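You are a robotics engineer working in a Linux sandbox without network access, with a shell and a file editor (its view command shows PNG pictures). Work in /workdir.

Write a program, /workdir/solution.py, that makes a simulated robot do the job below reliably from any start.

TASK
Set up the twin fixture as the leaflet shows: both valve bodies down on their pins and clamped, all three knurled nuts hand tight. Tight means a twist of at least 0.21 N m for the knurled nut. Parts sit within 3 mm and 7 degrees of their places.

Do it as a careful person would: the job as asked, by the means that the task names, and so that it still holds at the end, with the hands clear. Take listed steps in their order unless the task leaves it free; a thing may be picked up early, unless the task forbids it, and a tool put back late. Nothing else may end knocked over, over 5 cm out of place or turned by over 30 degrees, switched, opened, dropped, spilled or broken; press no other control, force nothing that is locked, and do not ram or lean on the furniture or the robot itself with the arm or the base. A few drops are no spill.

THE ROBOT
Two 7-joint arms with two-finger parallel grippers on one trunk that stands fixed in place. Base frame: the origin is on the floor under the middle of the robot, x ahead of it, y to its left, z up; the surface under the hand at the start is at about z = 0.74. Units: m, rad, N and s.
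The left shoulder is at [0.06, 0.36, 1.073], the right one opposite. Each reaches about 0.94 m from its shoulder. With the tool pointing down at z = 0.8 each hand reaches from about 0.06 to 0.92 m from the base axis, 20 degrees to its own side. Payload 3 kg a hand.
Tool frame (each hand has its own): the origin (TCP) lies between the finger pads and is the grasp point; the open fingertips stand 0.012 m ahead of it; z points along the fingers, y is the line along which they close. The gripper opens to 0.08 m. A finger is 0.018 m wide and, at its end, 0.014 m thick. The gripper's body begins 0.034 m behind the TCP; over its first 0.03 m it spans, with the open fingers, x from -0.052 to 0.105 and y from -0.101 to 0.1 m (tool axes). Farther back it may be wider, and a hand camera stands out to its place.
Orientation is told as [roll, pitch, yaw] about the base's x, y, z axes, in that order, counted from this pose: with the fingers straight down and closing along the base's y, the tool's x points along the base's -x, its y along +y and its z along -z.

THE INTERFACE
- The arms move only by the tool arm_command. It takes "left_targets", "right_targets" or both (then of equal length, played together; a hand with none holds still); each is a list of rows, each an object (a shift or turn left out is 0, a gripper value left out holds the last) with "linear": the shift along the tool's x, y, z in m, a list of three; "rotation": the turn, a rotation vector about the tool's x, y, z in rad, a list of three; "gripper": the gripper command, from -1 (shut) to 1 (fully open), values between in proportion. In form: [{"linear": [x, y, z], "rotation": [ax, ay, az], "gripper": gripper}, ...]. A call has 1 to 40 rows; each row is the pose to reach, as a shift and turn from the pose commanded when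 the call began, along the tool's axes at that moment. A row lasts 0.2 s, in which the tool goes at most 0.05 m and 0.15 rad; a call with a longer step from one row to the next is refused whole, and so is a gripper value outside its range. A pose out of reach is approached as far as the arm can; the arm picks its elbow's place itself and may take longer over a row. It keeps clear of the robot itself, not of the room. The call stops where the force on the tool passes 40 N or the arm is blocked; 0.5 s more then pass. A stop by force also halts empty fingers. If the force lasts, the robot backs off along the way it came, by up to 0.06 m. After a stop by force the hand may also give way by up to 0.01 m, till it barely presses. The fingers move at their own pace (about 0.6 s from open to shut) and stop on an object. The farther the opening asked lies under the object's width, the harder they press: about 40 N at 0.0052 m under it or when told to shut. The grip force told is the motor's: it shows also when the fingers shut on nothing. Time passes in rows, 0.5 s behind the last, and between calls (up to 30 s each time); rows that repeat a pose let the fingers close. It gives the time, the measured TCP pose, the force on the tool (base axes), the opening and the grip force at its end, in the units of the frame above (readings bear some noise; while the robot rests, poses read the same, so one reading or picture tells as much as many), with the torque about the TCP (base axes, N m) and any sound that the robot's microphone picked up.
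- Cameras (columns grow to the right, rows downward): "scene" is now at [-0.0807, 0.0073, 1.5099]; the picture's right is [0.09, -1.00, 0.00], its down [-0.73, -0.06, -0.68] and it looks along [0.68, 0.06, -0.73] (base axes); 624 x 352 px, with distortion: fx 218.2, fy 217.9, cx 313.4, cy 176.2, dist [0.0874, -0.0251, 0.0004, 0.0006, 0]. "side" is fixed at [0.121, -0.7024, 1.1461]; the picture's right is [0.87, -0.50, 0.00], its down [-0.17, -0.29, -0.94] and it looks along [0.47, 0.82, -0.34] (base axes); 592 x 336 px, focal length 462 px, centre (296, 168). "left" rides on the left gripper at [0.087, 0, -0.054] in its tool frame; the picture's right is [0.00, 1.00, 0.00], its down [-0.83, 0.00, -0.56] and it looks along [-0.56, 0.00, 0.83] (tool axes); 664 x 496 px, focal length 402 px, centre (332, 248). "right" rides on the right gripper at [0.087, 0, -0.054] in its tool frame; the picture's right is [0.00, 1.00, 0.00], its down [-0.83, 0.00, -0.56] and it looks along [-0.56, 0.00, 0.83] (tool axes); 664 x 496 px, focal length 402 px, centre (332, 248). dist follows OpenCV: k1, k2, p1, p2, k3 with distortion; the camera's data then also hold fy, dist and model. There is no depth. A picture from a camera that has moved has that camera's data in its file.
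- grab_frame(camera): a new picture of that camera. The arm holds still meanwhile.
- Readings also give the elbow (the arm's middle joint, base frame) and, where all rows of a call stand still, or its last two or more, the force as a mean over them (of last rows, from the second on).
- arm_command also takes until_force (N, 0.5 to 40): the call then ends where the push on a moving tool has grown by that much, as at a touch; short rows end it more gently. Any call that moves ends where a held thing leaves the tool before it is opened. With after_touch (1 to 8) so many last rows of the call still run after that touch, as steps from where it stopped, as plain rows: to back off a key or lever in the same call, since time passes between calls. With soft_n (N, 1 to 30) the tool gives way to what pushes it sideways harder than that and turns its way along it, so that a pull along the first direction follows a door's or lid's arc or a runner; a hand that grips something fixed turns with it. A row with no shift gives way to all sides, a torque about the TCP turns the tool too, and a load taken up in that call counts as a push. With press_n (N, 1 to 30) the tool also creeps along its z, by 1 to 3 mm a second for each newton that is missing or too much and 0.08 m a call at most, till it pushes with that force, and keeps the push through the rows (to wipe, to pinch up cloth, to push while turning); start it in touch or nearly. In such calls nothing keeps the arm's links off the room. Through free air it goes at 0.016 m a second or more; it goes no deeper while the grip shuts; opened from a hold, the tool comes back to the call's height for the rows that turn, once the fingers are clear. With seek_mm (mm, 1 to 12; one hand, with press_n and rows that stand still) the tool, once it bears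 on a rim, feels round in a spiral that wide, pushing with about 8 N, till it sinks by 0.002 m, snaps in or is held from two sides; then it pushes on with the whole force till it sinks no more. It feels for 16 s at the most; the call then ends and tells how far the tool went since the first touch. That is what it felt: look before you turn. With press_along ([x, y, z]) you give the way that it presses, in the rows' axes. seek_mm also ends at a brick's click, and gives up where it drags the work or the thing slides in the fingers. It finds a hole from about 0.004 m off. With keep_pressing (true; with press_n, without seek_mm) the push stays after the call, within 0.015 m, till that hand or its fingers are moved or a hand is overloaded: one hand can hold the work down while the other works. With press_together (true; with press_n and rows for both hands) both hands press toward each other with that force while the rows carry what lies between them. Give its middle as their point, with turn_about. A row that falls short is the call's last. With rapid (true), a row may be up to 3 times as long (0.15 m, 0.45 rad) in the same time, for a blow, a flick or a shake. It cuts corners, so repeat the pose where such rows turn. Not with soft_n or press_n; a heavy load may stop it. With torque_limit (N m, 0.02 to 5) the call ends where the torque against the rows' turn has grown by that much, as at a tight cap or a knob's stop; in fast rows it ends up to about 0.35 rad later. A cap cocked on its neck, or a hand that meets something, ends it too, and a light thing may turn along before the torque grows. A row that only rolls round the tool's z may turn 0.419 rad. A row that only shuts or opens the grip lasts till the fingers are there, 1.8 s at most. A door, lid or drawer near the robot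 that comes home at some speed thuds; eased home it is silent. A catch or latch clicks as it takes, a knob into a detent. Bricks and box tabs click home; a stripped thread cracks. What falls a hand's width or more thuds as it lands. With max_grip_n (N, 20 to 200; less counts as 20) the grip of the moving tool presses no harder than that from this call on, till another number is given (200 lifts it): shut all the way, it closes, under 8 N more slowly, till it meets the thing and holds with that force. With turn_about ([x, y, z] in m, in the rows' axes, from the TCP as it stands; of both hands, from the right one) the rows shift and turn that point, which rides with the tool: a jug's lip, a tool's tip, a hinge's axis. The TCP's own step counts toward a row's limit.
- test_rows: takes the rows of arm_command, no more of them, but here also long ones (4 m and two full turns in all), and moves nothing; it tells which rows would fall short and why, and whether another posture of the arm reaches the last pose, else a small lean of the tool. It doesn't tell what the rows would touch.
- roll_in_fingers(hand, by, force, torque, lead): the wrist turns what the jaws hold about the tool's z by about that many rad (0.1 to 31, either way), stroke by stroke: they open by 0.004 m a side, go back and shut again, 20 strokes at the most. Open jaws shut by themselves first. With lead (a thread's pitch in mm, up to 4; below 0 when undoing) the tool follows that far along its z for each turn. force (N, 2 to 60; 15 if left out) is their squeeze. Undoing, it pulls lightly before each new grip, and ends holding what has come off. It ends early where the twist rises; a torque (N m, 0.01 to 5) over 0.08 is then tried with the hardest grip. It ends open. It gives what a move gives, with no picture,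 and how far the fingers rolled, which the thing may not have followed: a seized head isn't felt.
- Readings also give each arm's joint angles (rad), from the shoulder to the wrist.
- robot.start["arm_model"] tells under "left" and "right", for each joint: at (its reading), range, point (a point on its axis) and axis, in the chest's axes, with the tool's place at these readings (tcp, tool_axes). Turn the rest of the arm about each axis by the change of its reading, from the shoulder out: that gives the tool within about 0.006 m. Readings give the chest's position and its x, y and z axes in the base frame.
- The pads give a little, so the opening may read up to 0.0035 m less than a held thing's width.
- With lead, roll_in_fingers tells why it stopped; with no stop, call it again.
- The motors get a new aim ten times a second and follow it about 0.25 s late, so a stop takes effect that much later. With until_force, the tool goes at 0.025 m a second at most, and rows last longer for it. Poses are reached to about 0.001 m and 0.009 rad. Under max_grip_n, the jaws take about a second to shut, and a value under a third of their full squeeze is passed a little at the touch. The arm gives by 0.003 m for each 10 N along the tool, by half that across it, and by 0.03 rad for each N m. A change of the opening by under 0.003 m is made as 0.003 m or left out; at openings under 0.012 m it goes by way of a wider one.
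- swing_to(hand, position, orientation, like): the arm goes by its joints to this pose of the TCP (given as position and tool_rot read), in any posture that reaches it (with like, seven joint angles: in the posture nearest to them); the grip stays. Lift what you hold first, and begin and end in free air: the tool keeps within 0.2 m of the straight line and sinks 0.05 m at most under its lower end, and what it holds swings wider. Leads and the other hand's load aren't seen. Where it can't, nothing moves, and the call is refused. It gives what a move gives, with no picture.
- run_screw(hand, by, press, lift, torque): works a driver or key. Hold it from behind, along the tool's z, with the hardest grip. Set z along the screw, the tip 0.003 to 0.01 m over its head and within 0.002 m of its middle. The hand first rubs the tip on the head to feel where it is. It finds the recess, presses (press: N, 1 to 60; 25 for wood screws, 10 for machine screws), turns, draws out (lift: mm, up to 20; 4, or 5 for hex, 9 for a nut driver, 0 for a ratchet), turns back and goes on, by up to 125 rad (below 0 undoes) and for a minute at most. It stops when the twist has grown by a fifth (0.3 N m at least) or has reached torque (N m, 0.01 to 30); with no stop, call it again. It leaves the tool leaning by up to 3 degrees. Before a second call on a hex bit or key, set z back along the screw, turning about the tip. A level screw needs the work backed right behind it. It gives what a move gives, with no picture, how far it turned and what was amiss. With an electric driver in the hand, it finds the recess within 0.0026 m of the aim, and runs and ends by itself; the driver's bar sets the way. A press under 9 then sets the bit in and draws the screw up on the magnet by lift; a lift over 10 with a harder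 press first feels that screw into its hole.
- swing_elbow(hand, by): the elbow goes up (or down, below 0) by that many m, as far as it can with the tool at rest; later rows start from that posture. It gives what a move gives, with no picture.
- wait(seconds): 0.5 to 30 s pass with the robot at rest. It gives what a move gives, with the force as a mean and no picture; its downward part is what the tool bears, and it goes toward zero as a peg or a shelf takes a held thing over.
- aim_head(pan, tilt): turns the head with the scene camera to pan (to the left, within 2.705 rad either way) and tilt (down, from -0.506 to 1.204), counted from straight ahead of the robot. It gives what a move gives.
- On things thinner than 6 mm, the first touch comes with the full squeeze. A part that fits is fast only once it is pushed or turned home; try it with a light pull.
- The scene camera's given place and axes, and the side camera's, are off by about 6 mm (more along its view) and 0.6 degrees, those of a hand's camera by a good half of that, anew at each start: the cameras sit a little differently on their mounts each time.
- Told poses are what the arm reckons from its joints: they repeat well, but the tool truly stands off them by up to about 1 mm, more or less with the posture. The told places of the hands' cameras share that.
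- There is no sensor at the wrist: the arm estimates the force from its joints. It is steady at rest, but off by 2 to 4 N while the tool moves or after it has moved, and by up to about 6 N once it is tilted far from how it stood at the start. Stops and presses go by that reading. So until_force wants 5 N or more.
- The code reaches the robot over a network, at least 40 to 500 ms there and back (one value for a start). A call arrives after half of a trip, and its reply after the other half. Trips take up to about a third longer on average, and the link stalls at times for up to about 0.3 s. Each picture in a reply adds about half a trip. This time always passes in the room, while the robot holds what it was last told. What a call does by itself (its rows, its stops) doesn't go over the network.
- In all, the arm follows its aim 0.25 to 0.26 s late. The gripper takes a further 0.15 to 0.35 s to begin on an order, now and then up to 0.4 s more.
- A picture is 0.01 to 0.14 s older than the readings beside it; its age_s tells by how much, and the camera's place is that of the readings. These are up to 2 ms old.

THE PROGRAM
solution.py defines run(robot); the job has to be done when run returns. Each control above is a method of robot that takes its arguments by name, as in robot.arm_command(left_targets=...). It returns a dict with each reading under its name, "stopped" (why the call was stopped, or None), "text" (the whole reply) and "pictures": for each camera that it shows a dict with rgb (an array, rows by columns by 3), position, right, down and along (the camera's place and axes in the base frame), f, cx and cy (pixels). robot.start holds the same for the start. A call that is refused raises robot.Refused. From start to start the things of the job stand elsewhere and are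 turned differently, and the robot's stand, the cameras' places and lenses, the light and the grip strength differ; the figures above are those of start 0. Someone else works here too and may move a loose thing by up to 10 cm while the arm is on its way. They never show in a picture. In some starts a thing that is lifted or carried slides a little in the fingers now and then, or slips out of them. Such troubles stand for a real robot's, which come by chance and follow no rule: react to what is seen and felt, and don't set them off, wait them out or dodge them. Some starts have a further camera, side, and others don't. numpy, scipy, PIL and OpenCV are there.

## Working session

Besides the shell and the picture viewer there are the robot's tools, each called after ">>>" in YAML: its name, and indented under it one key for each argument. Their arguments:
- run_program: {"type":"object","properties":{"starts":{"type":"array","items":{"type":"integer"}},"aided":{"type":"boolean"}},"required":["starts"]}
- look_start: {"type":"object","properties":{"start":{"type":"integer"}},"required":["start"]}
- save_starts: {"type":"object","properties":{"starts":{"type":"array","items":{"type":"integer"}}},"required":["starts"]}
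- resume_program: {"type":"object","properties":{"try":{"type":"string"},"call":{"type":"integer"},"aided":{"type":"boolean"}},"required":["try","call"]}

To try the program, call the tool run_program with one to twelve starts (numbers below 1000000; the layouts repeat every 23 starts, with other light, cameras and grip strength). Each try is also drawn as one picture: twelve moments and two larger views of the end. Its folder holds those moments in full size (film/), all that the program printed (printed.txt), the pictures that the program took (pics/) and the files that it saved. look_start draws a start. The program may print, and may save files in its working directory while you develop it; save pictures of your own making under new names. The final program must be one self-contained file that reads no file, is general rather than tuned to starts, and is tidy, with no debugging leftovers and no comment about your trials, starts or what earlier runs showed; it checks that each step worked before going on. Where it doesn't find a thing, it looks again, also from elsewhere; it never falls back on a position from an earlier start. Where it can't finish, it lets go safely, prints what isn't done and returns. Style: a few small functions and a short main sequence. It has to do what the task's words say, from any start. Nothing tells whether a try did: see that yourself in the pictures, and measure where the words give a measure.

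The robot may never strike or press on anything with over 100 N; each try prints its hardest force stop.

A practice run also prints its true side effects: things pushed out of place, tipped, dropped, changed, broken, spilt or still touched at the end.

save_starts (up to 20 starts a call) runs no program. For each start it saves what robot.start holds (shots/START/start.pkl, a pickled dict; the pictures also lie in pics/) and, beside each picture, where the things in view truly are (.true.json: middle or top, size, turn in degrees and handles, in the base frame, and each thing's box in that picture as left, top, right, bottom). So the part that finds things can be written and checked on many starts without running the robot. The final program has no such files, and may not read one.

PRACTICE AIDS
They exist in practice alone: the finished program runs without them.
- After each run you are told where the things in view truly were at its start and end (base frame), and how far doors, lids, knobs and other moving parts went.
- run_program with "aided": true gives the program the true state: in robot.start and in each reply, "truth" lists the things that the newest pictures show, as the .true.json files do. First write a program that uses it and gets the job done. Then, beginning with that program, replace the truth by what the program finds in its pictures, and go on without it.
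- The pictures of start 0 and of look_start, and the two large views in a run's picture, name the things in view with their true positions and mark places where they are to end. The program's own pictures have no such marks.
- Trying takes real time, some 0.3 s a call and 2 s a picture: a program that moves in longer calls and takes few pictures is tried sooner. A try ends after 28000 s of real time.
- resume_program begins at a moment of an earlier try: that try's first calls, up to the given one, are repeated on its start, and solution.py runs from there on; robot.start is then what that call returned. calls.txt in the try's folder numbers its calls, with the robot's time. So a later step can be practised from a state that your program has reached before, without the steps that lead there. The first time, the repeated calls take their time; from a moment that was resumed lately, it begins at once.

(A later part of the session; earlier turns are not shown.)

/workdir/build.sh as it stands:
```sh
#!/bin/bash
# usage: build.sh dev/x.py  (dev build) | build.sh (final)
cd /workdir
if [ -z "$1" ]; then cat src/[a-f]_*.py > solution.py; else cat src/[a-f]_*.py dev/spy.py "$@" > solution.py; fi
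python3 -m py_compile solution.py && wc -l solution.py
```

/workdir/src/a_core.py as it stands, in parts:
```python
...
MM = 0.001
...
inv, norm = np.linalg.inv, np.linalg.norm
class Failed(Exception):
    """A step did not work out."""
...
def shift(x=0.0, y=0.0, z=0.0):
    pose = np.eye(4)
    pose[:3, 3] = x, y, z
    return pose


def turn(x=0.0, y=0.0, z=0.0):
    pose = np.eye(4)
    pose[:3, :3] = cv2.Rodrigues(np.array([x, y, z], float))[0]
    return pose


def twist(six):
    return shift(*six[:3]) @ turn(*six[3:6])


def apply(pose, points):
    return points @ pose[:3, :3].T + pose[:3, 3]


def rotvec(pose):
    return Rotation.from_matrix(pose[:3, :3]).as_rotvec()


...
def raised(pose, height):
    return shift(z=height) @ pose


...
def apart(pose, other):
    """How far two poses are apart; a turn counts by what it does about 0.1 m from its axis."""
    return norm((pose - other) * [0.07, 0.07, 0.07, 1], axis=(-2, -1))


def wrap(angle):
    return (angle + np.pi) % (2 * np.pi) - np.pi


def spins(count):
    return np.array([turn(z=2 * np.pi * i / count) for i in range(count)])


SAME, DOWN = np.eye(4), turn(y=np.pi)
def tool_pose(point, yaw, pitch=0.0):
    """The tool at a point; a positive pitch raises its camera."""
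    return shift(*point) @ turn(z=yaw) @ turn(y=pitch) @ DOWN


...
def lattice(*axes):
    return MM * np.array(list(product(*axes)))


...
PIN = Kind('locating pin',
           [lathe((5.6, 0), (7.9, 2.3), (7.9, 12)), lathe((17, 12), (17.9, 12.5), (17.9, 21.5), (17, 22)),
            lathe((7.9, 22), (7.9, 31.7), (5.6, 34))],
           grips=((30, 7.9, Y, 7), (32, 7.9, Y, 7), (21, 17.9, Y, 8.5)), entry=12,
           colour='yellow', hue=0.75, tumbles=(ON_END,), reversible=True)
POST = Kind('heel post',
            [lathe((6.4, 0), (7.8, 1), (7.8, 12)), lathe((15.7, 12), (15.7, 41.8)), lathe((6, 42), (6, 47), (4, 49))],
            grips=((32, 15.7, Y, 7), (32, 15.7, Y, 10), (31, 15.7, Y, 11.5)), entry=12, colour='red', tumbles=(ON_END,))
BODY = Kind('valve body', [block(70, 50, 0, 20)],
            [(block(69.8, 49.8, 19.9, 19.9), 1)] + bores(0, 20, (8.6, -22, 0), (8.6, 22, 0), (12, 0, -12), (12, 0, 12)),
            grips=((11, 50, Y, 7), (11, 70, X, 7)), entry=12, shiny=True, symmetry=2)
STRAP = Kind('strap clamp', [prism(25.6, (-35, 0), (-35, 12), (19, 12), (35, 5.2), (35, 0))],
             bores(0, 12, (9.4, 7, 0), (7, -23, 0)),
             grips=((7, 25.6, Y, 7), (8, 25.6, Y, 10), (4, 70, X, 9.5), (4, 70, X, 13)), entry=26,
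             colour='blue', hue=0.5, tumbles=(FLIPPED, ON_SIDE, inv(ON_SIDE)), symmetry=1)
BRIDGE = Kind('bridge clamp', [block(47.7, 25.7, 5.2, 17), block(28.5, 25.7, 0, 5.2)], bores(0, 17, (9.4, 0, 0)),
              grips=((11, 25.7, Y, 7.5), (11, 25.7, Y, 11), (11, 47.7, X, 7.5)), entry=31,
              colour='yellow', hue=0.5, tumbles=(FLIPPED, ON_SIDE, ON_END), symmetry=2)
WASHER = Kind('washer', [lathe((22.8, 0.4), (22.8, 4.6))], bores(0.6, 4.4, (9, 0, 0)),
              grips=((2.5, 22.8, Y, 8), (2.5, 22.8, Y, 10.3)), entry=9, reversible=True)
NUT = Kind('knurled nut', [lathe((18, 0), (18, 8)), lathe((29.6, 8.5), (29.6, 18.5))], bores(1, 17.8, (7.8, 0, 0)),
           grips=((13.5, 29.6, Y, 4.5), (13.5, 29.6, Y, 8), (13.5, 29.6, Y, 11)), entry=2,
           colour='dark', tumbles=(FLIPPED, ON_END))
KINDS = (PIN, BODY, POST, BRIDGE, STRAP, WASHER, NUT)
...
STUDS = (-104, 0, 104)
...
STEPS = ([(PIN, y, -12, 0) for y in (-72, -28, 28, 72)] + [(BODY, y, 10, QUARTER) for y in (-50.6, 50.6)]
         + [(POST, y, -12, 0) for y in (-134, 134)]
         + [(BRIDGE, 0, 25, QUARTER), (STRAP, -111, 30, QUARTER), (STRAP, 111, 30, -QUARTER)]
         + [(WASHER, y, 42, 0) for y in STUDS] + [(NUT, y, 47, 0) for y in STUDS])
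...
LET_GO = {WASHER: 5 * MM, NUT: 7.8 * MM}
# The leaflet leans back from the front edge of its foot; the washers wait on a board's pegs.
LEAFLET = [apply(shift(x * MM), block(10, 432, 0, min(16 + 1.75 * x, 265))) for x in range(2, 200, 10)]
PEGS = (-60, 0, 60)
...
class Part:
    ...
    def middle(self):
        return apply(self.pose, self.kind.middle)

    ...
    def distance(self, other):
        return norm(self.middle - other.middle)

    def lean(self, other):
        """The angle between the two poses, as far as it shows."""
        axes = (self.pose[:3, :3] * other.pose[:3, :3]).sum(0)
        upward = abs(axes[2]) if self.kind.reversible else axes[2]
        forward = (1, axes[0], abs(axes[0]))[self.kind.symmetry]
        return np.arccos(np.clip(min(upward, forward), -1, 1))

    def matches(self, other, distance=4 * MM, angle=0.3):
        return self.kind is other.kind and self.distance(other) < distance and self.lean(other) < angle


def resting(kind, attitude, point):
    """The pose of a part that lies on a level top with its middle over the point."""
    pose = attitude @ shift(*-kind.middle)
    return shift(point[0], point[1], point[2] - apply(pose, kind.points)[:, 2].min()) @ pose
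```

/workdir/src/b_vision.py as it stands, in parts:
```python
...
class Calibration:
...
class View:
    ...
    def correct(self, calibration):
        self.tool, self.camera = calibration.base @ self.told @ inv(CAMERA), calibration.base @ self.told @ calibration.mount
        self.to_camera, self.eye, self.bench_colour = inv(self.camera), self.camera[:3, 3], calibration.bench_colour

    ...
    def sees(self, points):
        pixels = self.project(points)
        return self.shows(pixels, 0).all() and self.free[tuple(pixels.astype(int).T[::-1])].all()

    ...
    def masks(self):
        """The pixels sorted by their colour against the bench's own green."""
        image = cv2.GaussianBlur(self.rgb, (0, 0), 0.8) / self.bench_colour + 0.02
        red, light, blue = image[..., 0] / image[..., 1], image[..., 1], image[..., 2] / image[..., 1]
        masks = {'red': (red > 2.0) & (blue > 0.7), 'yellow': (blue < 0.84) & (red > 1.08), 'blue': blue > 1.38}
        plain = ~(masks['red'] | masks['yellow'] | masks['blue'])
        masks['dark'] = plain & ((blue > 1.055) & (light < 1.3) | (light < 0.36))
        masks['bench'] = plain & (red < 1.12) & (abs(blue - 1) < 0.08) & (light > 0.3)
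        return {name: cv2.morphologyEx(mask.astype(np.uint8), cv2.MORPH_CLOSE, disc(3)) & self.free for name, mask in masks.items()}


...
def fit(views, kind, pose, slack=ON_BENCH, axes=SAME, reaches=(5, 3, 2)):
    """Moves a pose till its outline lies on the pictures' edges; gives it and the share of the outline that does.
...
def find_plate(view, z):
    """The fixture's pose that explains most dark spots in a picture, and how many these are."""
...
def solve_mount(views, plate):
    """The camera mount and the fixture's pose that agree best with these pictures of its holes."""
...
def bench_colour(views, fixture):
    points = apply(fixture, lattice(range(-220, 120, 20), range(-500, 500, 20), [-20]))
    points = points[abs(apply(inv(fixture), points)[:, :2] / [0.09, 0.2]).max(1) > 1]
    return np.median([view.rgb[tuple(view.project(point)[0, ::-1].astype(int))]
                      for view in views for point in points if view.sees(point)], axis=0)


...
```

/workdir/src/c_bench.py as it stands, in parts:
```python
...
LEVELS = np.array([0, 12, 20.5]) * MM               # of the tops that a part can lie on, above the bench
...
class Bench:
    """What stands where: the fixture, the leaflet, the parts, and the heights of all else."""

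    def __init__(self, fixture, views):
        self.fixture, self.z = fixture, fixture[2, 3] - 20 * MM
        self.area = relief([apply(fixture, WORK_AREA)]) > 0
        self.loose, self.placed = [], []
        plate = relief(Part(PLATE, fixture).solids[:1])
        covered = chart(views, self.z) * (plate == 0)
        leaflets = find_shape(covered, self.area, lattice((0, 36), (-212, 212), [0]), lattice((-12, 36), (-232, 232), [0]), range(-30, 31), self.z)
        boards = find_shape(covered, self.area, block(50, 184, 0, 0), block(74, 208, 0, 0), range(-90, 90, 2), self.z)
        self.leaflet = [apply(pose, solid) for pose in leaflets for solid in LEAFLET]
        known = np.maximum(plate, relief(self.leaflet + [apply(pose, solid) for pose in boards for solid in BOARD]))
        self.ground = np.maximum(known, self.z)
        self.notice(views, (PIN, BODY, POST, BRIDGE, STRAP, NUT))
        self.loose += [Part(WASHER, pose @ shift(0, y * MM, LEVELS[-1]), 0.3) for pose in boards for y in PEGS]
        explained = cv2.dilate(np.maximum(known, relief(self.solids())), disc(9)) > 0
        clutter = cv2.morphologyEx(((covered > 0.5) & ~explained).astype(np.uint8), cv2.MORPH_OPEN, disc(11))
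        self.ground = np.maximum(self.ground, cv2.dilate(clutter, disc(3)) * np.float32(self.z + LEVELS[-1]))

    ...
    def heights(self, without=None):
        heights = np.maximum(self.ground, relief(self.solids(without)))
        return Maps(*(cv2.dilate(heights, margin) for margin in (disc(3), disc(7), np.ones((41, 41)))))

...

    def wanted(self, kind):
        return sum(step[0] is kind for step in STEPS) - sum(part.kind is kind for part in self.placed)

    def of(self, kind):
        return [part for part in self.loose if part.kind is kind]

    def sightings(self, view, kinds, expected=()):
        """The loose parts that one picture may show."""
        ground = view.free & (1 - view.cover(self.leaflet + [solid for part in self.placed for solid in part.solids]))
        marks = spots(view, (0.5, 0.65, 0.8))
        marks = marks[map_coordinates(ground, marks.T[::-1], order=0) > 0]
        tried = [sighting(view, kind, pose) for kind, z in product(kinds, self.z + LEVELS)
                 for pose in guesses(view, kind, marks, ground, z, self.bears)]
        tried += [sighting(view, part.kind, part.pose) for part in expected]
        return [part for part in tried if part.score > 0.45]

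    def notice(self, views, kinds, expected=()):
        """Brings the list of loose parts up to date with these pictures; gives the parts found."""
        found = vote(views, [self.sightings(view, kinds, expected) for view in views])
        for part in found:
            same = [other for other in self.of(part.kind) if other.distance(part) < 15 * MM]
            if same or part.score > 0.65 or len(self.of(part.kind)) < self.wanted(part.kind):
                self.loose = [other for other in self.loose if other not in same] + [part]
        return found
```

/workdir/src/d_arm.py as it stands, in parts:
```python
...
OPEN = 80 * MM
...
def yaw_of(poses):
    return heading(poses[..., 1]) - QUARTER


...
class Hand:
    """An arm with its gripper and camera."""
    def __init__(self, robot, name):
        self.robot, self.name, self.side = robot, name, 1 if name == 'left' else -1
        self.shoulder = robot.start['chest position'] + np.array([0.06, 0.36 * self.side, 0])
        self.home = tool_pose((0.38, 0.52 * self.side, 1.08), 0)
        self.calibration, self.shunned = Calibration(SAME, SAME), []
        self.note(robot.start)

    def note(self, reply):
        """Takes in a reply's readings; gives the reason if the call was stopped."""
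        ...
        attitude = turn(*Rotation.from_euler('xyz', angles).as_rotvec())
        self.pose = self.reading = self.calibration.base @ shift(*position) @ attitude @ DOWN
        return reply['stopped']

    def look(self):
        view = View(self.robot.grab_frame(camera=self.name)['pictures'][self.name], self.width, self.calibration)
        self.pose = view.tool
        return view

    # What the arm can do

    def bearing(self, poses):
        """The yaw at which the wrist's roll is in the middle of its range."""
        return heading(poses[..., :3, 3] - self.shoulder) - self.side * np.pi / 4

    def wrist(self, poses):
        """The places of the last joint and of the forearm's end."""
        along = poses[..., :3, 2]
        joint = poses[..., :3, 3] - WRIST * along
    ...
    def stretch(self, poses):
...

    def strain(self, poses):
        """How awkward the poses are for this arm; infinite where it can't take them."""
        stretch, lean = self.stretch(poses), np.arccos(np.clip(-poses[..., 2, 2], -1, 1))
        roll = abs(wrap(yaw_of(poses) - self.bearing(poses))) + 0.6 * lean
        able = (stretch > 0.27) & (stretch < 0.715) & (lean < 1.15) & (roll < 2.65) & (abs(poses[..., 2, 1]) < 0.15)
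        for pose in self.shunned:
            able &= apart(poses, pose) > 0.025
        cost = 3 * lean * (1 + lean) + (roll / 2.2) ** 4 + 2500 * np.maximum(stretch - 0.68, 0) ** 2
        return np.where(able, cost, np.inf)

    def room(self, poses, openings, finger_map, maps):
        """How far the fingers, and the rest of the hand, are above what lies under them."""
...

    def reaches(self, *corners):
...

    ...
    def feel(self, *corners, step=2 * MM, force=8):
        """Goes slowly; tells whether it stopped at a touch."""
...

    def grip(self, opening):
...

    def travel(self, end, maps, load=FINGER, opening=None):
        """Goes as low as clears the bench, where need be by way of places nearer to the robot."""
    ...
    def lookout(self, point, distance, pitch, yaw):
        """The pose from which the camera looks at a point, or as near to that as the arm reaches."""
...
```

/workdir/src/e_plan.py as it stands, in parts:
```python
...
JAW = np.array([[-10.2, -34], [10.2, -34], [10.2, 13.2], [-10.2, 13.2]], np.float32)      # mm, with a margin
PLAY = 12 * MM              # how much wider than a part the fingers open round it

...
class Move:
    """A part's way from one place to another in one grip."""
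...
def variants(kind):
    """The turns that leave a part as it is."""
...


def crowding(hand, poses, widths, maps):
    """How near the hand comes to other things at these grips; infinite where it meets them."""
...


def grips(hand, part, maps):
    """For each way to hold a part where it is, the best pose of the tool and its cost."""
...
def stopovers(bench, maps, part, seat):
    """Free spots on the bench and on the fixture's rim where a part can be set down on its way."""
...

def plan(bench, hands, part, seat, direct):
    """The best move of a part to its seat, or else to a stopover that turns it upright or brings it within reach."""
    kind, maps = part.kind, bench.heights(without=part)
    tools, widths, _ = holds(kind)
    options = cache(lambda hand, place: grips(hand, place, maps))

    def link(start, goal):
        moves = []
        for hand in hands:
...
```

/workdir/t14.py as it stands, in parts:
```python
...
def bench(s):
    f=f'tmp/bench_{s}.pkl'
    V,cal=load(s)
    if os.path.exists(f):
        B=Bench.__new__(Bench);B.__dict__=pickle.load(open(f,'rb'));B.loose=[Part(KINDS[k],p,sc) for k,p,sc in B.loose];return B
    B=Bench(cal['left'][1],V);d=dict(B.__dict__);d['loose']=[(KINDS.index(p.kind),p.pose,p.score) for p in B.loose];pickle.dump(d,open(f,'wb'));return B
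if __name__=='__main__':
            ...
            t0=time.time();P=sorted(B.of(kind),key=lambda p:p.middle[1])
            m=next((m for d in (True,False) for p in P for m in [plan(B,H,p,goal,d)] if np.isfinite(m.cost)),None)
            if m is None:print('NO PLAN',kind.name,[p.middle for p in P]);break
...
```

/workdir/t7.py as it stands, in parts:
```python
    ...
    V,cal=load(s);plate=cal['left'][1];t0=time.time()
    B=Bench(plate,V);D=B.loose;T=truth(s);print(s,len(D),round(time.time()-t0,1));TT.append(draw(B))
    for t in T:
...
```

```bash
cd /workdir; python3 - <<'E'
a=open('src/a_core.py').read()
a=a.replace("(21, 17.9, Y, 8.5)), entry=12,","(21, 17.9, Y, 8.5), (32, 7.9, Y, 9)), entry=12,")
a=a.replace("min(16 + 1.75 * x, 265)","min(8 + 1.75 * x, 265)")
open('src/a_core.py','w').write(a)
d=open('src/d_arm.py').read()
d=d.replace("""        roll = abs(wrap(yaw_of(poses) - self.bearing(poses))) + 0.6 * lean
        able = (stretch > 0.27) & (stretch < 0.715) & (lean < 1.15) & (roll < 2.65) & (abs(poses[..., 2, 1]) < 0.15)
""","""        roll = abs(wrap(yaw_of(poses) - self.bearing(poses)))
        able = (stretch > 0.27) & (stretch < 0.715) & (lean < 1.15) & (roll < 2.65)
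        able &= (abs(poses[..., 2, 1]) < 0.15) & (self.side * poses[..., 1, 3] > -0.28)
""")
d=d.replace("(roll / 2.2) ** 4","((roll + 0.5 * lean) / 2.2) ** 4")
d=d.replace("tool_pose((0.38, 0.52 * self.side, 1.08), 0)","tool_pose((0.35, 0.58 * self.side, 1.08), 0)")
open('src/d_arm.py','w').write(d)
e=open('src/e_plan.py').read()
e=e[:e.index("def plan(")]+'''def link(hands, start, goal, options, level):
    """The best move between two places; level asks for a grip along the part's axis."""
    tools, widths, _ = holds(start.kind)
    moves = []
    for hand in hands:
        (takes, first), (gives, second) = options(hand, start), options(hand, goal)
        cost = np.where(level & (tools[:, 2, 2] > -0.999), np.inf, first + second)
        best = cost.argmin()
        moves.append(Move(cost[best], hand, start, goal, inv(tools[best]), widths[best], takes[best], gives[best]))
    return min(moves, key=lambda move: move.cost)


def plan(bench, hands, part, seat, detour):
    """The best move of a part to its seat or, as a detour, to a stopover that turns it upright or brings it within reach."""
    kind, maps = part.kind, bench.heights(without=part)
    options = cache(lambda hand, place: grips(hand, place, maps))
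    if not detour:
        return link(hands, part, seat, options, kind is NUT)

    def by_way_of(stop):
        move = link(hands, part, stop, options, False)
        choice = sum(np.isfinite(options(hand, stop)[1]).mean() for hand in hands)
        move.cost += 2 + min(link(hands, stop, seat, options, kind is NUT).cost, 100 - 50 * choice + 50 * stop.distance(seat))
        return move

    spots = stopovers(bench, maps, part, seat)
    for rest in sorted((SAME, *kind.tumbles), key=lambda rest: -round(rest[2, 2])):
        turns = spins(1 if kind.symmetry == 0 and abs(rest[2, 2]) > 0.9 else 8)
        move = min((by_way_of(Part(kind, resting(kind, spin @ rest, spot))) for spot in spots for spin in turns), key=lambda move: move.cost)
        if np.isfinite(move.cost):
            break
    return move


def next_move(bench, hands, parts, seat):
    """The first easy move among these parts, else the best one."""
    moves = []
    for detour, part in product((False, True), parts):
        moves.append(plan(bench, hands, part, seat, detour))
        if moves[-1].cost < EASY + 3 * detour:
            break
    if not any(np.isfinite(move.cost) for move in moves):
        raise Failed('none is in sight and within reach')
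    return min(moves, key=lambda move: move.cost)
'''
e=e.replace("PLAY = 12 * MM ","EASY = 4                    # the cost of a move that needs no second thought\nPLAY = 12 * MM ")
open('src/e_plan.py','w').write(e)
c=open('src/c_bench.py').read()
c=c.replace("def __init__(self, fixture, views):","def __init__(self, fixture, views, placed):")
c=c.replace("self.loose, self.placed = [], []","self.loose, self.placed = [], placed")
c=c.replace("""        self.notice(views, (PIN, BODY, POST, BRIDGE, STRAP, NUT))
        self.loose += [Part(WASHER, pose @ shift(0, y * MM, LEVELS[-1]), 0.3) for pose in boards for y in PEGS]
""","""        self.notice(views)
        pegs = [Part(WASHER, pose @ shift(0, y * MM, LEVELS[-1]), 0.3) for pose in boards for y in PEGS]
        if self.lacks(WASHER):
            self.loose += [peg for peg in pegs if not any(peg.matches(part, 15 * MM) for part in self.loose)]
""")
c=c.replace("""    def wanted(self, kind):
        return sum(step[0] is kind for step in STEPS) - sum(part.kind is kind for part in self.placed)

""","""    def lacks(self, kind):
        return sum(part.kind is kind for part in self.loose + self.placed) < sum(step[0] is kind for step in STEPS)

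""")
c=c.replace("def sightings(self, view, kinds, expected=()):","def sightings(self, view, expected):")
c=c.replace("product(kinds, self.z + LEVELS)","product(KINDS, self.z + LEVELS)")
c=c.replace("def notice(self, views, kinds, expected=()):","def notice(self, views, expected=()):")
c=c.replace("self.sightings(view, kinds, expected)","self.sightings(view, expected)")
c=c.replace("or len(self.of(part.kind)) < self.wanted(part.kind):","or self.lacks(part.kind):")
open('src/c_bench.py','w').write(c)
t=open('t14.py').read()
t=t.replace("m=next((m for d in (True,False) for p in P for m in [plan(B,H,p,goal,d)] if np.isfinite(m.cost)),None)","try:m=next_move(B,H,P,goal)\n            except Failed:m=None")
t=t.replace("Bench(cal['left'][1],V)","Bench(cal['left'][1],V,[])")
open('t14.py','w').write(t)
t=open('t7.py').read()
open('t7.py','w').write(t.replace("Bench(plate,V)","Bench(plate,V,[])"))
E
cat > src/f_job.py <<'E'


# ---------------------------------------------------------------- handling a part

HOVER = 60 * MM
TORQUE, PITCH = 0.36, 1.25
PECKS = [(0, 0)] * 2 + [(r * np.sin(a), r * np.cos(a)) for r in (0.9 * MM, 1.8 * MM) for a in np.radians((0, 180, 60, 240, 120, 300))]


def locate(bench, hand, part):
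    """Looks at a part from close by and gives it as it truly lies."""
    bench.loose.remove(part)
    seeds = [Part(part.kind, shift(*offset) @ part.pose) for offset in lattice(range(-6, 7, 3), range(-6, 7, 3), [0])]
    for found in bench.notice([hand.look()], seeds):
        if found.matches(part, 12 * MM) and found in bench.loose:
            return found
    raise Failed('it is not where it was seen')


def in_hand(view, kind, held):
    """Where a part sits in the fingers, in which it may have slid."""
    axes, expected = turn(z=yaw_of(view.tool)), Part(kind, view.tool @ held)
    part = Part(kind, *fit([view], kind, expected.pose, (MM, 0.4 * MM, 0.3 * MM, 0.01, 0.02, 0.01), axes))
    if part.score < 0.55 or not part.matches(expected, 1.2 * MM, 0.04):
        slides = [shift(z=-down * MM) @ view.tool @ twist([ahead * MM, 0, 0, 0, tilt, 0]) @ held
                  for ahead, down, tilt in product((-3, 0, 3), (0, 3, 6), (-0.2, 0, 0.2))]
        fits = [Part(kind, *fit([view], kind, pose, (MM, 0.4 * MM, 3 * MM, 0.01, 0.1, 0.01), axes)) for pose in slides]
        part = max([part] + fits, key=lambda other: other.score - 10 * other.distance(expected))
    return inv(view.tool) @ part.pose if part.score > 0.4 else held


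def seated(view, seat):
    part = Part(seat.kind, *fit([view], seat.kind, seat.pose, (2 * MM, 2 * MM, 0.4 * MM, 0.01, 0.01, 0.03), reaches=(6, 3, 2)))
    return view.sees(seat.middle) and part.score > 0.45 and part.matches(seat, 2.5 * MM, 0.1)


def pick(bench, move):
    """Takes a part; gives the tool's pose where it did."""
    hand = move.hand
    hand.travel(raised(move.take, HOVER), bench.heights(), opening=move.width + 30 * MM)
    part = locate(bench, hand, move.part)
    take = min(part.pose @ variants(part.kind) @ inv(move.held), key=lambda pose: apart(pose, move.take))
    if np.isinf(crowding(hand, take, move.width, bench.heights(without=part))):
        raise Failed('something is in the way')
    hand.move(raised(take, 40 * MM), opening=move.width + PLAY)
    if hand.feel(take, step=5 * MM):
        raise Failed('the fingers met something')
    hand.grip(0)
    if not hand.holds(move.width):
        raise Failed('the grip missed')
    bench.loose.remove(part)
    return take


def put(bench, move, give, entry):
    """Brings the held part down where the tool's pose says, feeling round for its seat if need be."""
    hand, kind, held, goal = move.hand, move.part.kind, move.held, give @ move.held
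    load = MM * lattice(*np.linspace(kind.points.min(0), kind.points.max(0), 6).T) / MM ** 2
    hand.travel(raised(give, entry + 12 * MM), bench.heights(), apply(held, load))
    for offset in PECKS:
        held = in_hand(hand.look(), kind, held)
        give = shift(*offset) @ goal @ inv(held)
        hand.feel(raised(give, hand.pose[2, 3] - give[2, 3]), raised(give, -3 * MM))
        if not hand.holds(move.width):
            raise Failed('it slipped out of the fingers')
        if hand.reading[2, 3] < give[2, 3] + 2.5 * MM:
            return
        hand.move(raised(hand.pose, 5 * MM))
    raise Failed('it would not go down')


def let_go(hand):
    hand.grip(hand.width + PLAY)
    hand.move(raised(hand.pose, HOVER), step=20 * MM)


def screw(hand, z):
    """Turns the nut between the fingers; tells whether it came tight with the tool at about the height z."""
    while hand.pose[2, 3] > z - 3 * MM:
        stopped = hand.note(hand.robot.roll_in_fingers(hand=hand.name, by=31, torque=TORQUE, lead=PITCH))
        if stopped:
            return 'torque' in stopped and abs(hand.pose[2, 3] - z) < 3 * MM
    return False


def carry(bench, move, final):
    """Takes a part to its goal; if that fails it is laid back where it was."""
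    hand, kind = move.hand, move.part.kind
    take = pick(bench, move)
    try:
        put(bench, move, move.give, final * kind.entry * MM)
    except Failed:
        if hand.holds(move.width):
            put(bench, move, take, 0)
            bench.loose.append(move.part)
        raise
    if not final:
        bench.loose.append(move.goal)
    elif kind is NUT:
        screw(hand, hand.pose[2, 3] - LET_GO[NUT])
    let_go(hand)


# ---------------------------------------------------------------- the job

TOUR = ((0.47, 0.5, 0.3), (0.7, 0.48, 0.2), (0.7, 0.17, 0.2), (0.47, 0.15, 0.3))     # x, y to the arm's side, pitch
CLOSE_UPS = ((-0.35, 0), (0.05, 0.8), (0.3, -0.3), (0.05, -1.5))                      # pitch, yaw
PLATE_TOP = 0.76


class Job:
    def __init__(self, robot):
        self.hands = [Hand(robot, 'left'), Hand(robot, 'right')]
        self.hand, self.bench, self.placed, self.tight, self.mishaps = self.hands[0], None, [], [], []

    def park(self, hand):
        if apart(hand.pose, hand.home) > 0.01:
            hand.travel(hand.home, self.bench.heights(), opening=OPEN) if self.bench else hand.move(hand.home, opening=OPEN)

    def use(self, hand):
        """Gets the other arm out of this one's way."""
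        self.hand = hand
        self.park(self.hands[hand is self.hands[0]])

    def visit(self, hand, poses):
        """Takes a picture from each pose."""
        self.use(hand)
        views = []
        for pose in poses:
            if self.bench:
                maps = self.bench.heights()
                hand.travel(raised(pose, max(20 * MM - min(hand.room(pose, OPEN, maps.roomy, maps)), 0)), maps, opening=OPEN)
            else:
                hand.move(pose, opening=OPEN)
            views.append(hand.look())
        return views

    def tour(self, hand, aside=0.0):
        return self.visit(hand, [tool_pose((x - aside, (y - aside) * hand.side, 1.1), 0, pitch) for x, y, pitch in TOUR])

    def survey(self, aside):
        """Finds the fixture, calibrates both cameras on it and maps the bench."""
        views = {hand: self.tour(hand, aside) for hand in self.hands}
        plate, holes = max((find_plate(view, PLATE_TOP) for hand in self.hands for view in views[hand]), key=lambda entry: entry[1])
        if holes < 6:
            raise Failed('the fixture is not in sight')
        found = {}
        for hand in reversed(self.hands):
            point = plate[:3, 3] + [0, 0.03 * hand.side, 0]
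            views[hand] += self.visit(hand, [hand.lookout(point, 0.265 + aside, *angles) for angles in CLOSE_UPS])
            found[hand] = solve_mount(views[hand], plate)
        fixture = found[self.hands[0]][1]
        for hand, (mount, plate) in found.items():
            hand.calibrate(mount, fixture @ inv(plate), views[hand], fixture)
        self.bench = Bench(fixture, sum(views.values(), []), self.placed)

    def search(self, seat, *points):
        """Looks for a missing part round these points, then all over the bench; tells whether it is in its seat."""
        for point in points:
            if self.bench.lacks(seat.kind):
                hand = min(self.hands, key=lambda hand: norm(point - hand.shoulder) - 0.15 * (hand is self.hand))
                views = self.visit(hand, [hand.lookout(np.r_[point[:2], PLATE_TOP], 0.26, 0.35, yaw) for yaw in (0.5, -0.5, -1.5)])
                if sum(seated(view, seat) for view in views) > 1:
                    return True
                self.bench.notice(views)
        if self.bench.lacks(seat.kind):
            aside = 0.03 * (len(self.mishaps) % 3)
            self.bench = Bench(self.bench.fixture, sum((self.tour(hand, aside) for hand in self.hands), []), self.placed)
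        return False

    def choose(self, goal):
        """The next move toward a seat that the arm is known to be able to make."""
        def rank(part):
            return part.middle[1] + (part.score < 0.25) + 2 * sum(part.matches(other, 15 * MM) for other in self.mishaps)

        for _ in range(25):
            move = next_move(self.bench, self.hands, sorted(self.bench.of(goal.kind), key=rank), goal)
            self.use(move.hand)
            way = [raised(move.take, HOVER), move.take, raised(move.take, HOVER), raised(move.give, HOVER), move.give]
            if move.hand.reaches(*way):
                return move
            move.hand.shunned.append(move.give if move.hand.reaches(*way[:2]) else move.take)
        raise Failed('it is out of reach')

    def attempt(self, seat):
        """Makes one move toward a seat; tells whether the seat is filled."""
        goal = Part(seat.kind, raised(seat.pose, LET_GO.get(seat.kind, 0)))
        if not self.bench.of(seat.kind):
            self.search(seat)
        move = self.choose(goal)
        try:
            carry(self.bench, move, move.goal is goal)
        except Failed as why:
            print(f'{seat.kind.name}: {why}')
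            self.mishaps.append(move.part)
            move.hand.shunned.append(move.take)
            let_go(move.hand)
            return self.search(seat, move.hand.pose[:3, 3], seat.middle)
        return move.goal is goal and (seated(move.hand.look(), seat) or self.search(seat, seat.middle) or self.bench.lacks(seat.kind))

    def install(self, seat):
        if not any(self.attempt(seat) for _ in range(12)):
            raise Failed('it could not be seated')
        self.placed.append(seat)

    def tighten(self, seat):
        """Tries a nut once more now that the whole stack has settled."""
        maps = self.bench.heights(without=seat)
        move = link(self.hands, seat, seat, lambda hand, place: grips(hand, place, maps), True)
        hand = move.hand
        self.use(hand)
        for _ in range(3):
            hand.travel(raised(move.take, 30 * MM), self.bench.heights(), opening=move.width + PLAY)
            hand.feel(move.take, step=5 * MM)
            tight = screw(hand, move.take[2, 3])
            let_go(hand)
            if tight:
                return self.tight.append(seat)
        raise Failed('a nut does not come tight')


def run(robot):
    job = Job(robot)
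    try:
        job.survey(0)
        seats = [Part(kind, job.bench.fixture @ shift(0, y * MM, z * MM) @ turn(z=yaw)) for kind, y, z, yaw in STEPS]
        for seat in seats:
            job.install(seat)
        for seat in seats[-len(STUDS):]:
            job.tighten(seat)
        print('Done: all parts are seated and the three nuts are tight.')
    except Failed as why:
        print(f'Not done ({why}): {len(job.placed)} of {len(STEPS)} parts are seated, {len(job.tight)} nuts are tight.')
    for hand in job.hands:
        job.park(hand)
E
python3 - <<'E'
d=open('/workdir/src/d_arm.py').read()
d=d.replace("""    # What the arm can do
""","""    def calibrate(self, mount, base, views, fixture):
        self.calibration, self.pose = Calibration(mount, base), base @ inv(self.calibration.base) @ self.pose
        for view in views:
            view.correct(self.calibration)
        self.calibration.bench_colour = bench_colour(views, fixture)

    def holds(self, width):
        return -2.5 * MM < self.width - width < 1.5 * MM

    # What the arm can do
""")
open('/workdir/src/d_arm.py','w').write(d)
b=open('/workdir/src/b_vision.py').read()
b=b.replace("self.to_camera, self.eye, self.bench_colour = inv(self.camera), self.camera[:3, 3], calibration.bench_colour","self.to_camera, self.eye, self.calibration = inv(self.camera), self.camera[:3, 3], calibration")
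b=b.replace("/ self.bench_colour + 0.02","/ self.calibration.bench_colour + 0.02")
open('/workdir/src/b_vision.py','w').write(b)
f=open('/workdir/src/f_job.py').read()
f=f.replace("load = MM * lattice(*np.linspace(kind.points.min(0), kind.points.max(0), 6).T) / MM ** 2","load = lattice(*np.linspace(kind.points.min(0), kind.points.max(0), 6).T / MM)")
open('/workdir/src/f_job.py','w').write(f)
E
rm tmp/bench_*; (python3 t7.py a 2 3 4 6 | grep -v '0.30'; python3 t14.py 2 3 4 6) > tmp/a.txt 2>&1 & (python3 t7.py b 12 14 16 17 | grep -v '0.30';python3 t14.py 12 14 16 17) > tmp/b.txt 2>&1; wait; cat tmp/a.txt tmp/b.txt
```

```text
2 17 17.8
   extra knurled nut [ 888.05 -421.01  749.27] 0.83 1.0
3 17 16.8
   locating pin [0.771, 0.496, 0.757] ['1.5mm 0.50']
   thick washer [0.72, -0.175, 0.763] ['3.7mm 0.41']
   extra knurled nut [ 384.26 -114.32  747.81] 0.87 1.0
4 17 19.5
   extra knurled nut [457.49 -69.25 749.44] 0.51 1.0
6 17 18.9
   locating pin [0.79, 0.208, 0.757] ['3.7mm 0.77']
   extra knurled nut [ 428.62 -252.77  749.46] 0.83 1.0
locating pin 105; valve body 144; heel post 216; bridge clamp 216; strap clamp 576; washer 144; knurled nut 216; == 2 [ 0.59 -0.05]
locati STOP l c15.6 w18 (0.496,0.076,0.017) yaw   -1 pitch -25 st 0.398 w 1.4 -> (0.540,-0.106,0.045) yaw -135 pitch  65 st 0.633 w -0.8 3.2s
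knurle STOP r c5.4 w30 (0.887,-0.421,0.018) yaw   -2 pitch -20 st 0.692 w -0.7 -> (0.430,0.148,0.018) yaw  105 pitch -20 st 0.518 w 0.1 3.0s
== 3 [0.59 0.2 ]
locati STOP l c80.4 w18 (0.513,0.283,0.016) yaw   -1 pitch  -0 st 0.387 w 0.9 -> (0.549,0.149,0.036) yaw    0 pitch  -0 st 0.454 w 1.2 4.5s
locati STOP l c14.5 w18 (0.537,0.149,0.035) yaw    0 pitch -30 st 0.383 w 1.2 -> (0.607,0.042,0.044) yaw -105 pitch  60 st 0.642 w -0.5 3.0s
valve   l c2.7 w50 (0.429,0.152,0.017) yaw  -14 pitch  -0 st 0.353 w 1.0 -> (0.589,0.148,0.047) yaw  -90 pitch  -0 st 0.488 w -0.4 0.0s
strap   l c2.5 w70 (0.540,-0.039,0.012) yaw -123 pitch  -0 st 0.548 w -0.7 -> (0.589,0.088,0.062) yaw   -0 pitch  -0 st 0.511 w 1.3 0.0s
washer STOP r c5.4 w23 (0.780,-0.074,0.032) yaw   60 pitch  -0 st 0.693 w -0.1 -> (0.429,0.239,0.011) yaw  135 pitch  -0 st 0.626 w 0.6 3.1s
== 4 [0.64 0.05]
locati STOP l c75.7 w18 (0.727,0.113,0.018) yaw -177 pitch  -0 st 0.633 w -2.0 -> (0.592,0.000,0.038) yaw    0 pitch  -0 st 0.561 w 1.4 5.2s
locati STOP l c13.9 w18 (0.587,0.000,0.036) yaw    0 pitch -35 st 0.492 w 1.4 -> (0.592,-0.076,0.046) yaw -120 pitch  55 st 0.667 w -0.6 2.2s
== 6 [ 0.64 -0.  ]
locati STOP r c14.9 w18 (0.539,-0.018,0.017) yaw    1 pitch -30 st 0.457 w -1.4 -> (0.591,0.054,0.045) yaw  135 pitch  60 st 0.612 w 0.9 3.0s
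heel p  l c12.8 w16 (0.524,0.361,0.017) yaw   -4 pitch -30 st 0.337 w 0.7 -> (0.646,0.139,0.045) yaw   45 pitch  60 st 0.662 w 1.9 2.6s
12 17 19.0
   extra knurled nut [ 503.69 -339.05  749.42] 0.75 1.0
14 17 17.9
   extra knurled nut [465.93  27.55 749.1 ] 0.5 1.0
16 17 22.6
   extra knurled nut [ 657.25 -425.4   748.56] 0.93 1.0
17 17 20.5
   extra knurled nut [ 827.74 -101.57  749.  ] 0.73 1.0
locating pin 105; valve body 144; heel post 216; bridge clamp 216; strap clamp 576; washer 144; knurled nut 216; == 12 [0.54 0.05]
valve  STOP l c4.7 w70 (0.364,0.398,0.018) yaw  -11 pitch  10 st 0.272 w 0.5 -> (0.421,0.369,0.018) yaw    0 pitch  10 st 0.325 w 0.8 1.2s
== 14 [0.64 0.15]
heel p  l c5.8 w16 (0.891,0.579,0.038) yaw   16 pitch -30 st 0.699 w 0.8 -> (0.638,0.287,0.046) yaw  -45 pitch -30 st 0.444 w 0.1 2.0s
== 16 [ 0.74 -0.05]
locati STOP l c17.1 w8 (0.945,0.299,0.038) yaw  179 pitch  40 st 0.713 w -2.3 -> (0.582,0.263,0.038) yaw  -75 pitch  40 st 0.529 w -0.3 3.1s
strap   r c3.1 w26 (0.680,-0.304,0.013) yaw  -54 pitch  -5 st 0.538 w -1.8 -> (0.739,0.059,0.063) yaw   90 pitch  -5 st 0.704 w 0.2 0.0s
knurle STOP r c7.0 w30 (0.845,-0.114,0.021) yaw -180 pitch  15 st 0.699 w 2.1 -> (0.619,0.111,0.021) yaw  105 pitch  15 st 0.676 w 0.3 2.1s
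== 17 [ 0.74 -0.05]
locati  l c6.2 w8 (0.611,0.435,0.039) yaw  -45 pitch  15 st 0.510 w -0.1 -> (0.738,-0.120,0.047) yaw  135 pitch  15 st 0.702 w -2.5 3.8s
locati STOP l c6.7 w8 (0.863,0.133,0.038) yaw  -15 pitch -20 st 0.693 w 0.8 -> (0.539,-0.008,0.038) yaw  -75 pitch -20 st 0.480 w 0.1 3.4s
locati  l c3.3 w8 (0.877,0.369,0.039) yaw    0 pitch -15 st 0.689 w 0.8 -> (0.738,-0.020,0.047) yaw  -60 pitch -15 st 0.655 w 0.3 0.2s
locati  l c7.0 w8 (0.829,0.021,0.039) yaw  166 pitch  15 st 0.713 w -2.2 -> (0.738,0.021,0.047) yaw -135 pitch  15 st 0.661 w -1.1 1.7s
valve   r c2.8 w50 (0.628,0.149,0.018) yaw  158 pitch  -0 st 0.683 w 1.2 -> (0.739,-0.100,0.048) yaw   90 pitch  -0 st 0.644 w 0.4 0.0s
strap   r c2.4 w26 (0.707,-0.541,0.014) yaw   37 pitch  -0 st 0.595 w 0.1 -> (0.739,-0.161,0.064) yaw  -90 pitch  -0 st 0.623 w -2.6 0.0s
strap   l c2.3 w26 (0.612,-0.205,0.014) yaw -102 pitch  -5 st 0.702 w -0.2 -> (0.739,0.062,0.064) yaw  -90 pitch  -5 st 0.650 w -0.4 0.0s
knurle STOP r c6.5 w30 (0.827,-0.102,0.018) yaw -179 pitch   5 st 0.714 w 2.0 -> (0.619,0.150,0.018) yaw  120 pitch   5 st 0.681 w 0.6 1.6s
```

```bash
cd /workdir; sed -i 's/(stretch > 0.27)/(stretch > 0.22)/' src/d_arm.py; cat > dev/spy.py <<'E'


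# ---- DEV ONLY
import pickle, time, traceback, zlib, base64
np.set_printoptions(suppress=True, linewidth=200, precision=1)
class Spy:
    def __init__(s, robot):
        s.r = robot; s.start = robot.start; s.Refused = robot.Refused; s.n = 0; s.clock = 0; s.f = open('texts.txt', 'w'); s.truth = []; s.pics = 0
    def __getattr__(s, name):
        def f(**kw):
            s.n += 1
            o = getattr(s.r, name)(**kw)
            s.last = o; s.clock = o.get('clock', s.clock); s.truth = o.get('truth', s.truth)
            opts = {k: (len(v) if k.endswith('targets') else v) for k, v in kw.items()}
            s.f.write(f'#{s.n} {name} {opts}\n{o["text"]}\n'); s.f.flush()
            h = 'left' if 'left_targets' in kw or kw.get('hand') == 'left' else 'right'
            if name == 'roll_in_fingers': say('   roll', np.array(o[h + '_position']) * 1e3, o.get('fingers rolled'), o.get('strokes'), o['stopped'])
            elif name == 'test_rows' and 'fall short' in o['text']: say('   test:', o['text'][:200])
            elif o['stopped'] and 'as was asked' not in o['stopped']: say('   STOP', np.array(o[h + '_position']) * 1e3, o[h + '_width'], o['stopped'])
            for k in o:
                if 'sound' in k or 'heard' in k: say('   SOUND', k, o[k])
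            return o
        return f
def six(p): return np.r_[p[:3, 3] * 1000, np.degrees(rotvec(p))]
def say(*a): print(f'#{SPY.n} t{SPY.clock:.0f}', *a, flush=True)
def desc(h, p): return f'({p[0,3]:.3f},{p[1,3]:.3f},{p[2,3]-.74:.3f}) y{np.degrees(wrap(yaw_of(p))):.0f} p{np.degrees(np.arctan2(p[2,0],-p[2,2])):.0f} st{h.stretch(p):.3f} w{wrap(yaw_of(p)-h.bearing(p)):.1f}'
def true_near(part):
    T = [t for t in SPY.truth if part.kind.name.split()[-1] in t['name'] and part.kind.name.split()[0] in t['name'] and norm(np.array(t['centre']) - part.middle) < 0.03]
    return ' true ' + str([((np.array(t['centre']) - part.middle) * 1e3, t.get('yaw'), t.get('tilt')) for t in T]) if T else ''
def hook(name, after=None, before=None, owner=None):
    old = getattr(owner, name) if owner else globals()[name]
    def new(*a, **k):
        if before: before(*a, **k)
        r = old(*a, **k)
        if after: after(r, *a, **k)
        return r
    setattr(owner, name, new) if owner else globals().__setitem__(name, new)
def dump_state(job):
    B = job.bench; pk = lambda L: [(KINDS.index(p.kind), p.pose, p.score) for p in L]
    d = dict(B.__dict__, loose=pk(B.loose), placed=pk(B.placed), cal=[(h.calibration.mount, h.calibration.base, h.calibration.bench_colour) for h in job.hands])
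    open(f'state_{SPY.n:04d}.b64', 'wb').write(base64.b64encode(zlib.compress(pickle.dumps(d))))
hook('carry', before=lambda b, m, final: say(f'{m.part.kind.name} {"" if final else "STOPOVER "}{m.hand.name} c{m.cost:.1f} w{m.width*1e3:.0f}', desc(m.hand, m.take), '->', desc(m.hand, m.give)))
hook('locate', lambda r, b, h, p: say('   located', (r.middle - p.middle) * 1e3, f'{np.degrees(r.lean(p)):.1f}deg sc {r.score:.2f}', 'loose', len(b.loose), true_near(r)))
hook('in_hand', lambda r, v, k, held: say('   in hand', (Part(k, v.tool @ r).middle - Part(k, v.tool @ held).middle) * 1e3, np.degrees(rotvec(r @ inv(held))), f'sc {fit([v], k, v.tool @ r, (0,) * 6, reaches=(2,))[1]:.2f} w {v.width*1e3:.1f}', true_near(Part(k, v.tool @ r))))
hook('seated', lambda r, v, s: say('   seated', r, *(lambda p, sc: ((p[:3, 3] - s.pose[:3, 3]) * 1e3, round(sc, 2)))(*fit([v], s.kind, s.pose, (2 * MM, 2 * MM, 0.4 * MM, 0.01, 0.01, 0.03), reaches=(6, 3, 2))), true_near(s)))
hook('feel', lambda r, h, *c, **k: (len(c) > 1 or r) and say('   feel', r, (h.reading[:3, 3] - c[-1][:3, 3]) * 1e3 - [0, 0, 3 * (len(c) > 1)], 'F', SPY.last[h.name + '_force']), owner=Hand)
hook('choose', before=lambda j, g: dump_state(j), owner=Job)
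hook('search', lambda r, j, s, *p: say('   search ->', r, [(p.middle * 1e3, round(p.score, 2), round(p.pose[2, 2])) for p in j.bench.of(s.kind)]), owner=Job)
hook('survey', lambda r, j, *a: say('survey', six(j.bench.fixture), [six(h.calibration.mount) for h in j.hands], six(j.hands[1].calibration.base), 'leaflet', len(j.bench.leaflet), [(k.name[:4], len(j.bench.of(k))) for k in KINDS]), owner=Job)
real_run = run
def run(robot):
    global SPY
    SPY = Spy(robot)
    try: real_run(SPY)
    finally: say('end')
E
echo > dev/full.py; ./build.sh dev/full.py
```

```text
1193 solution.py
```

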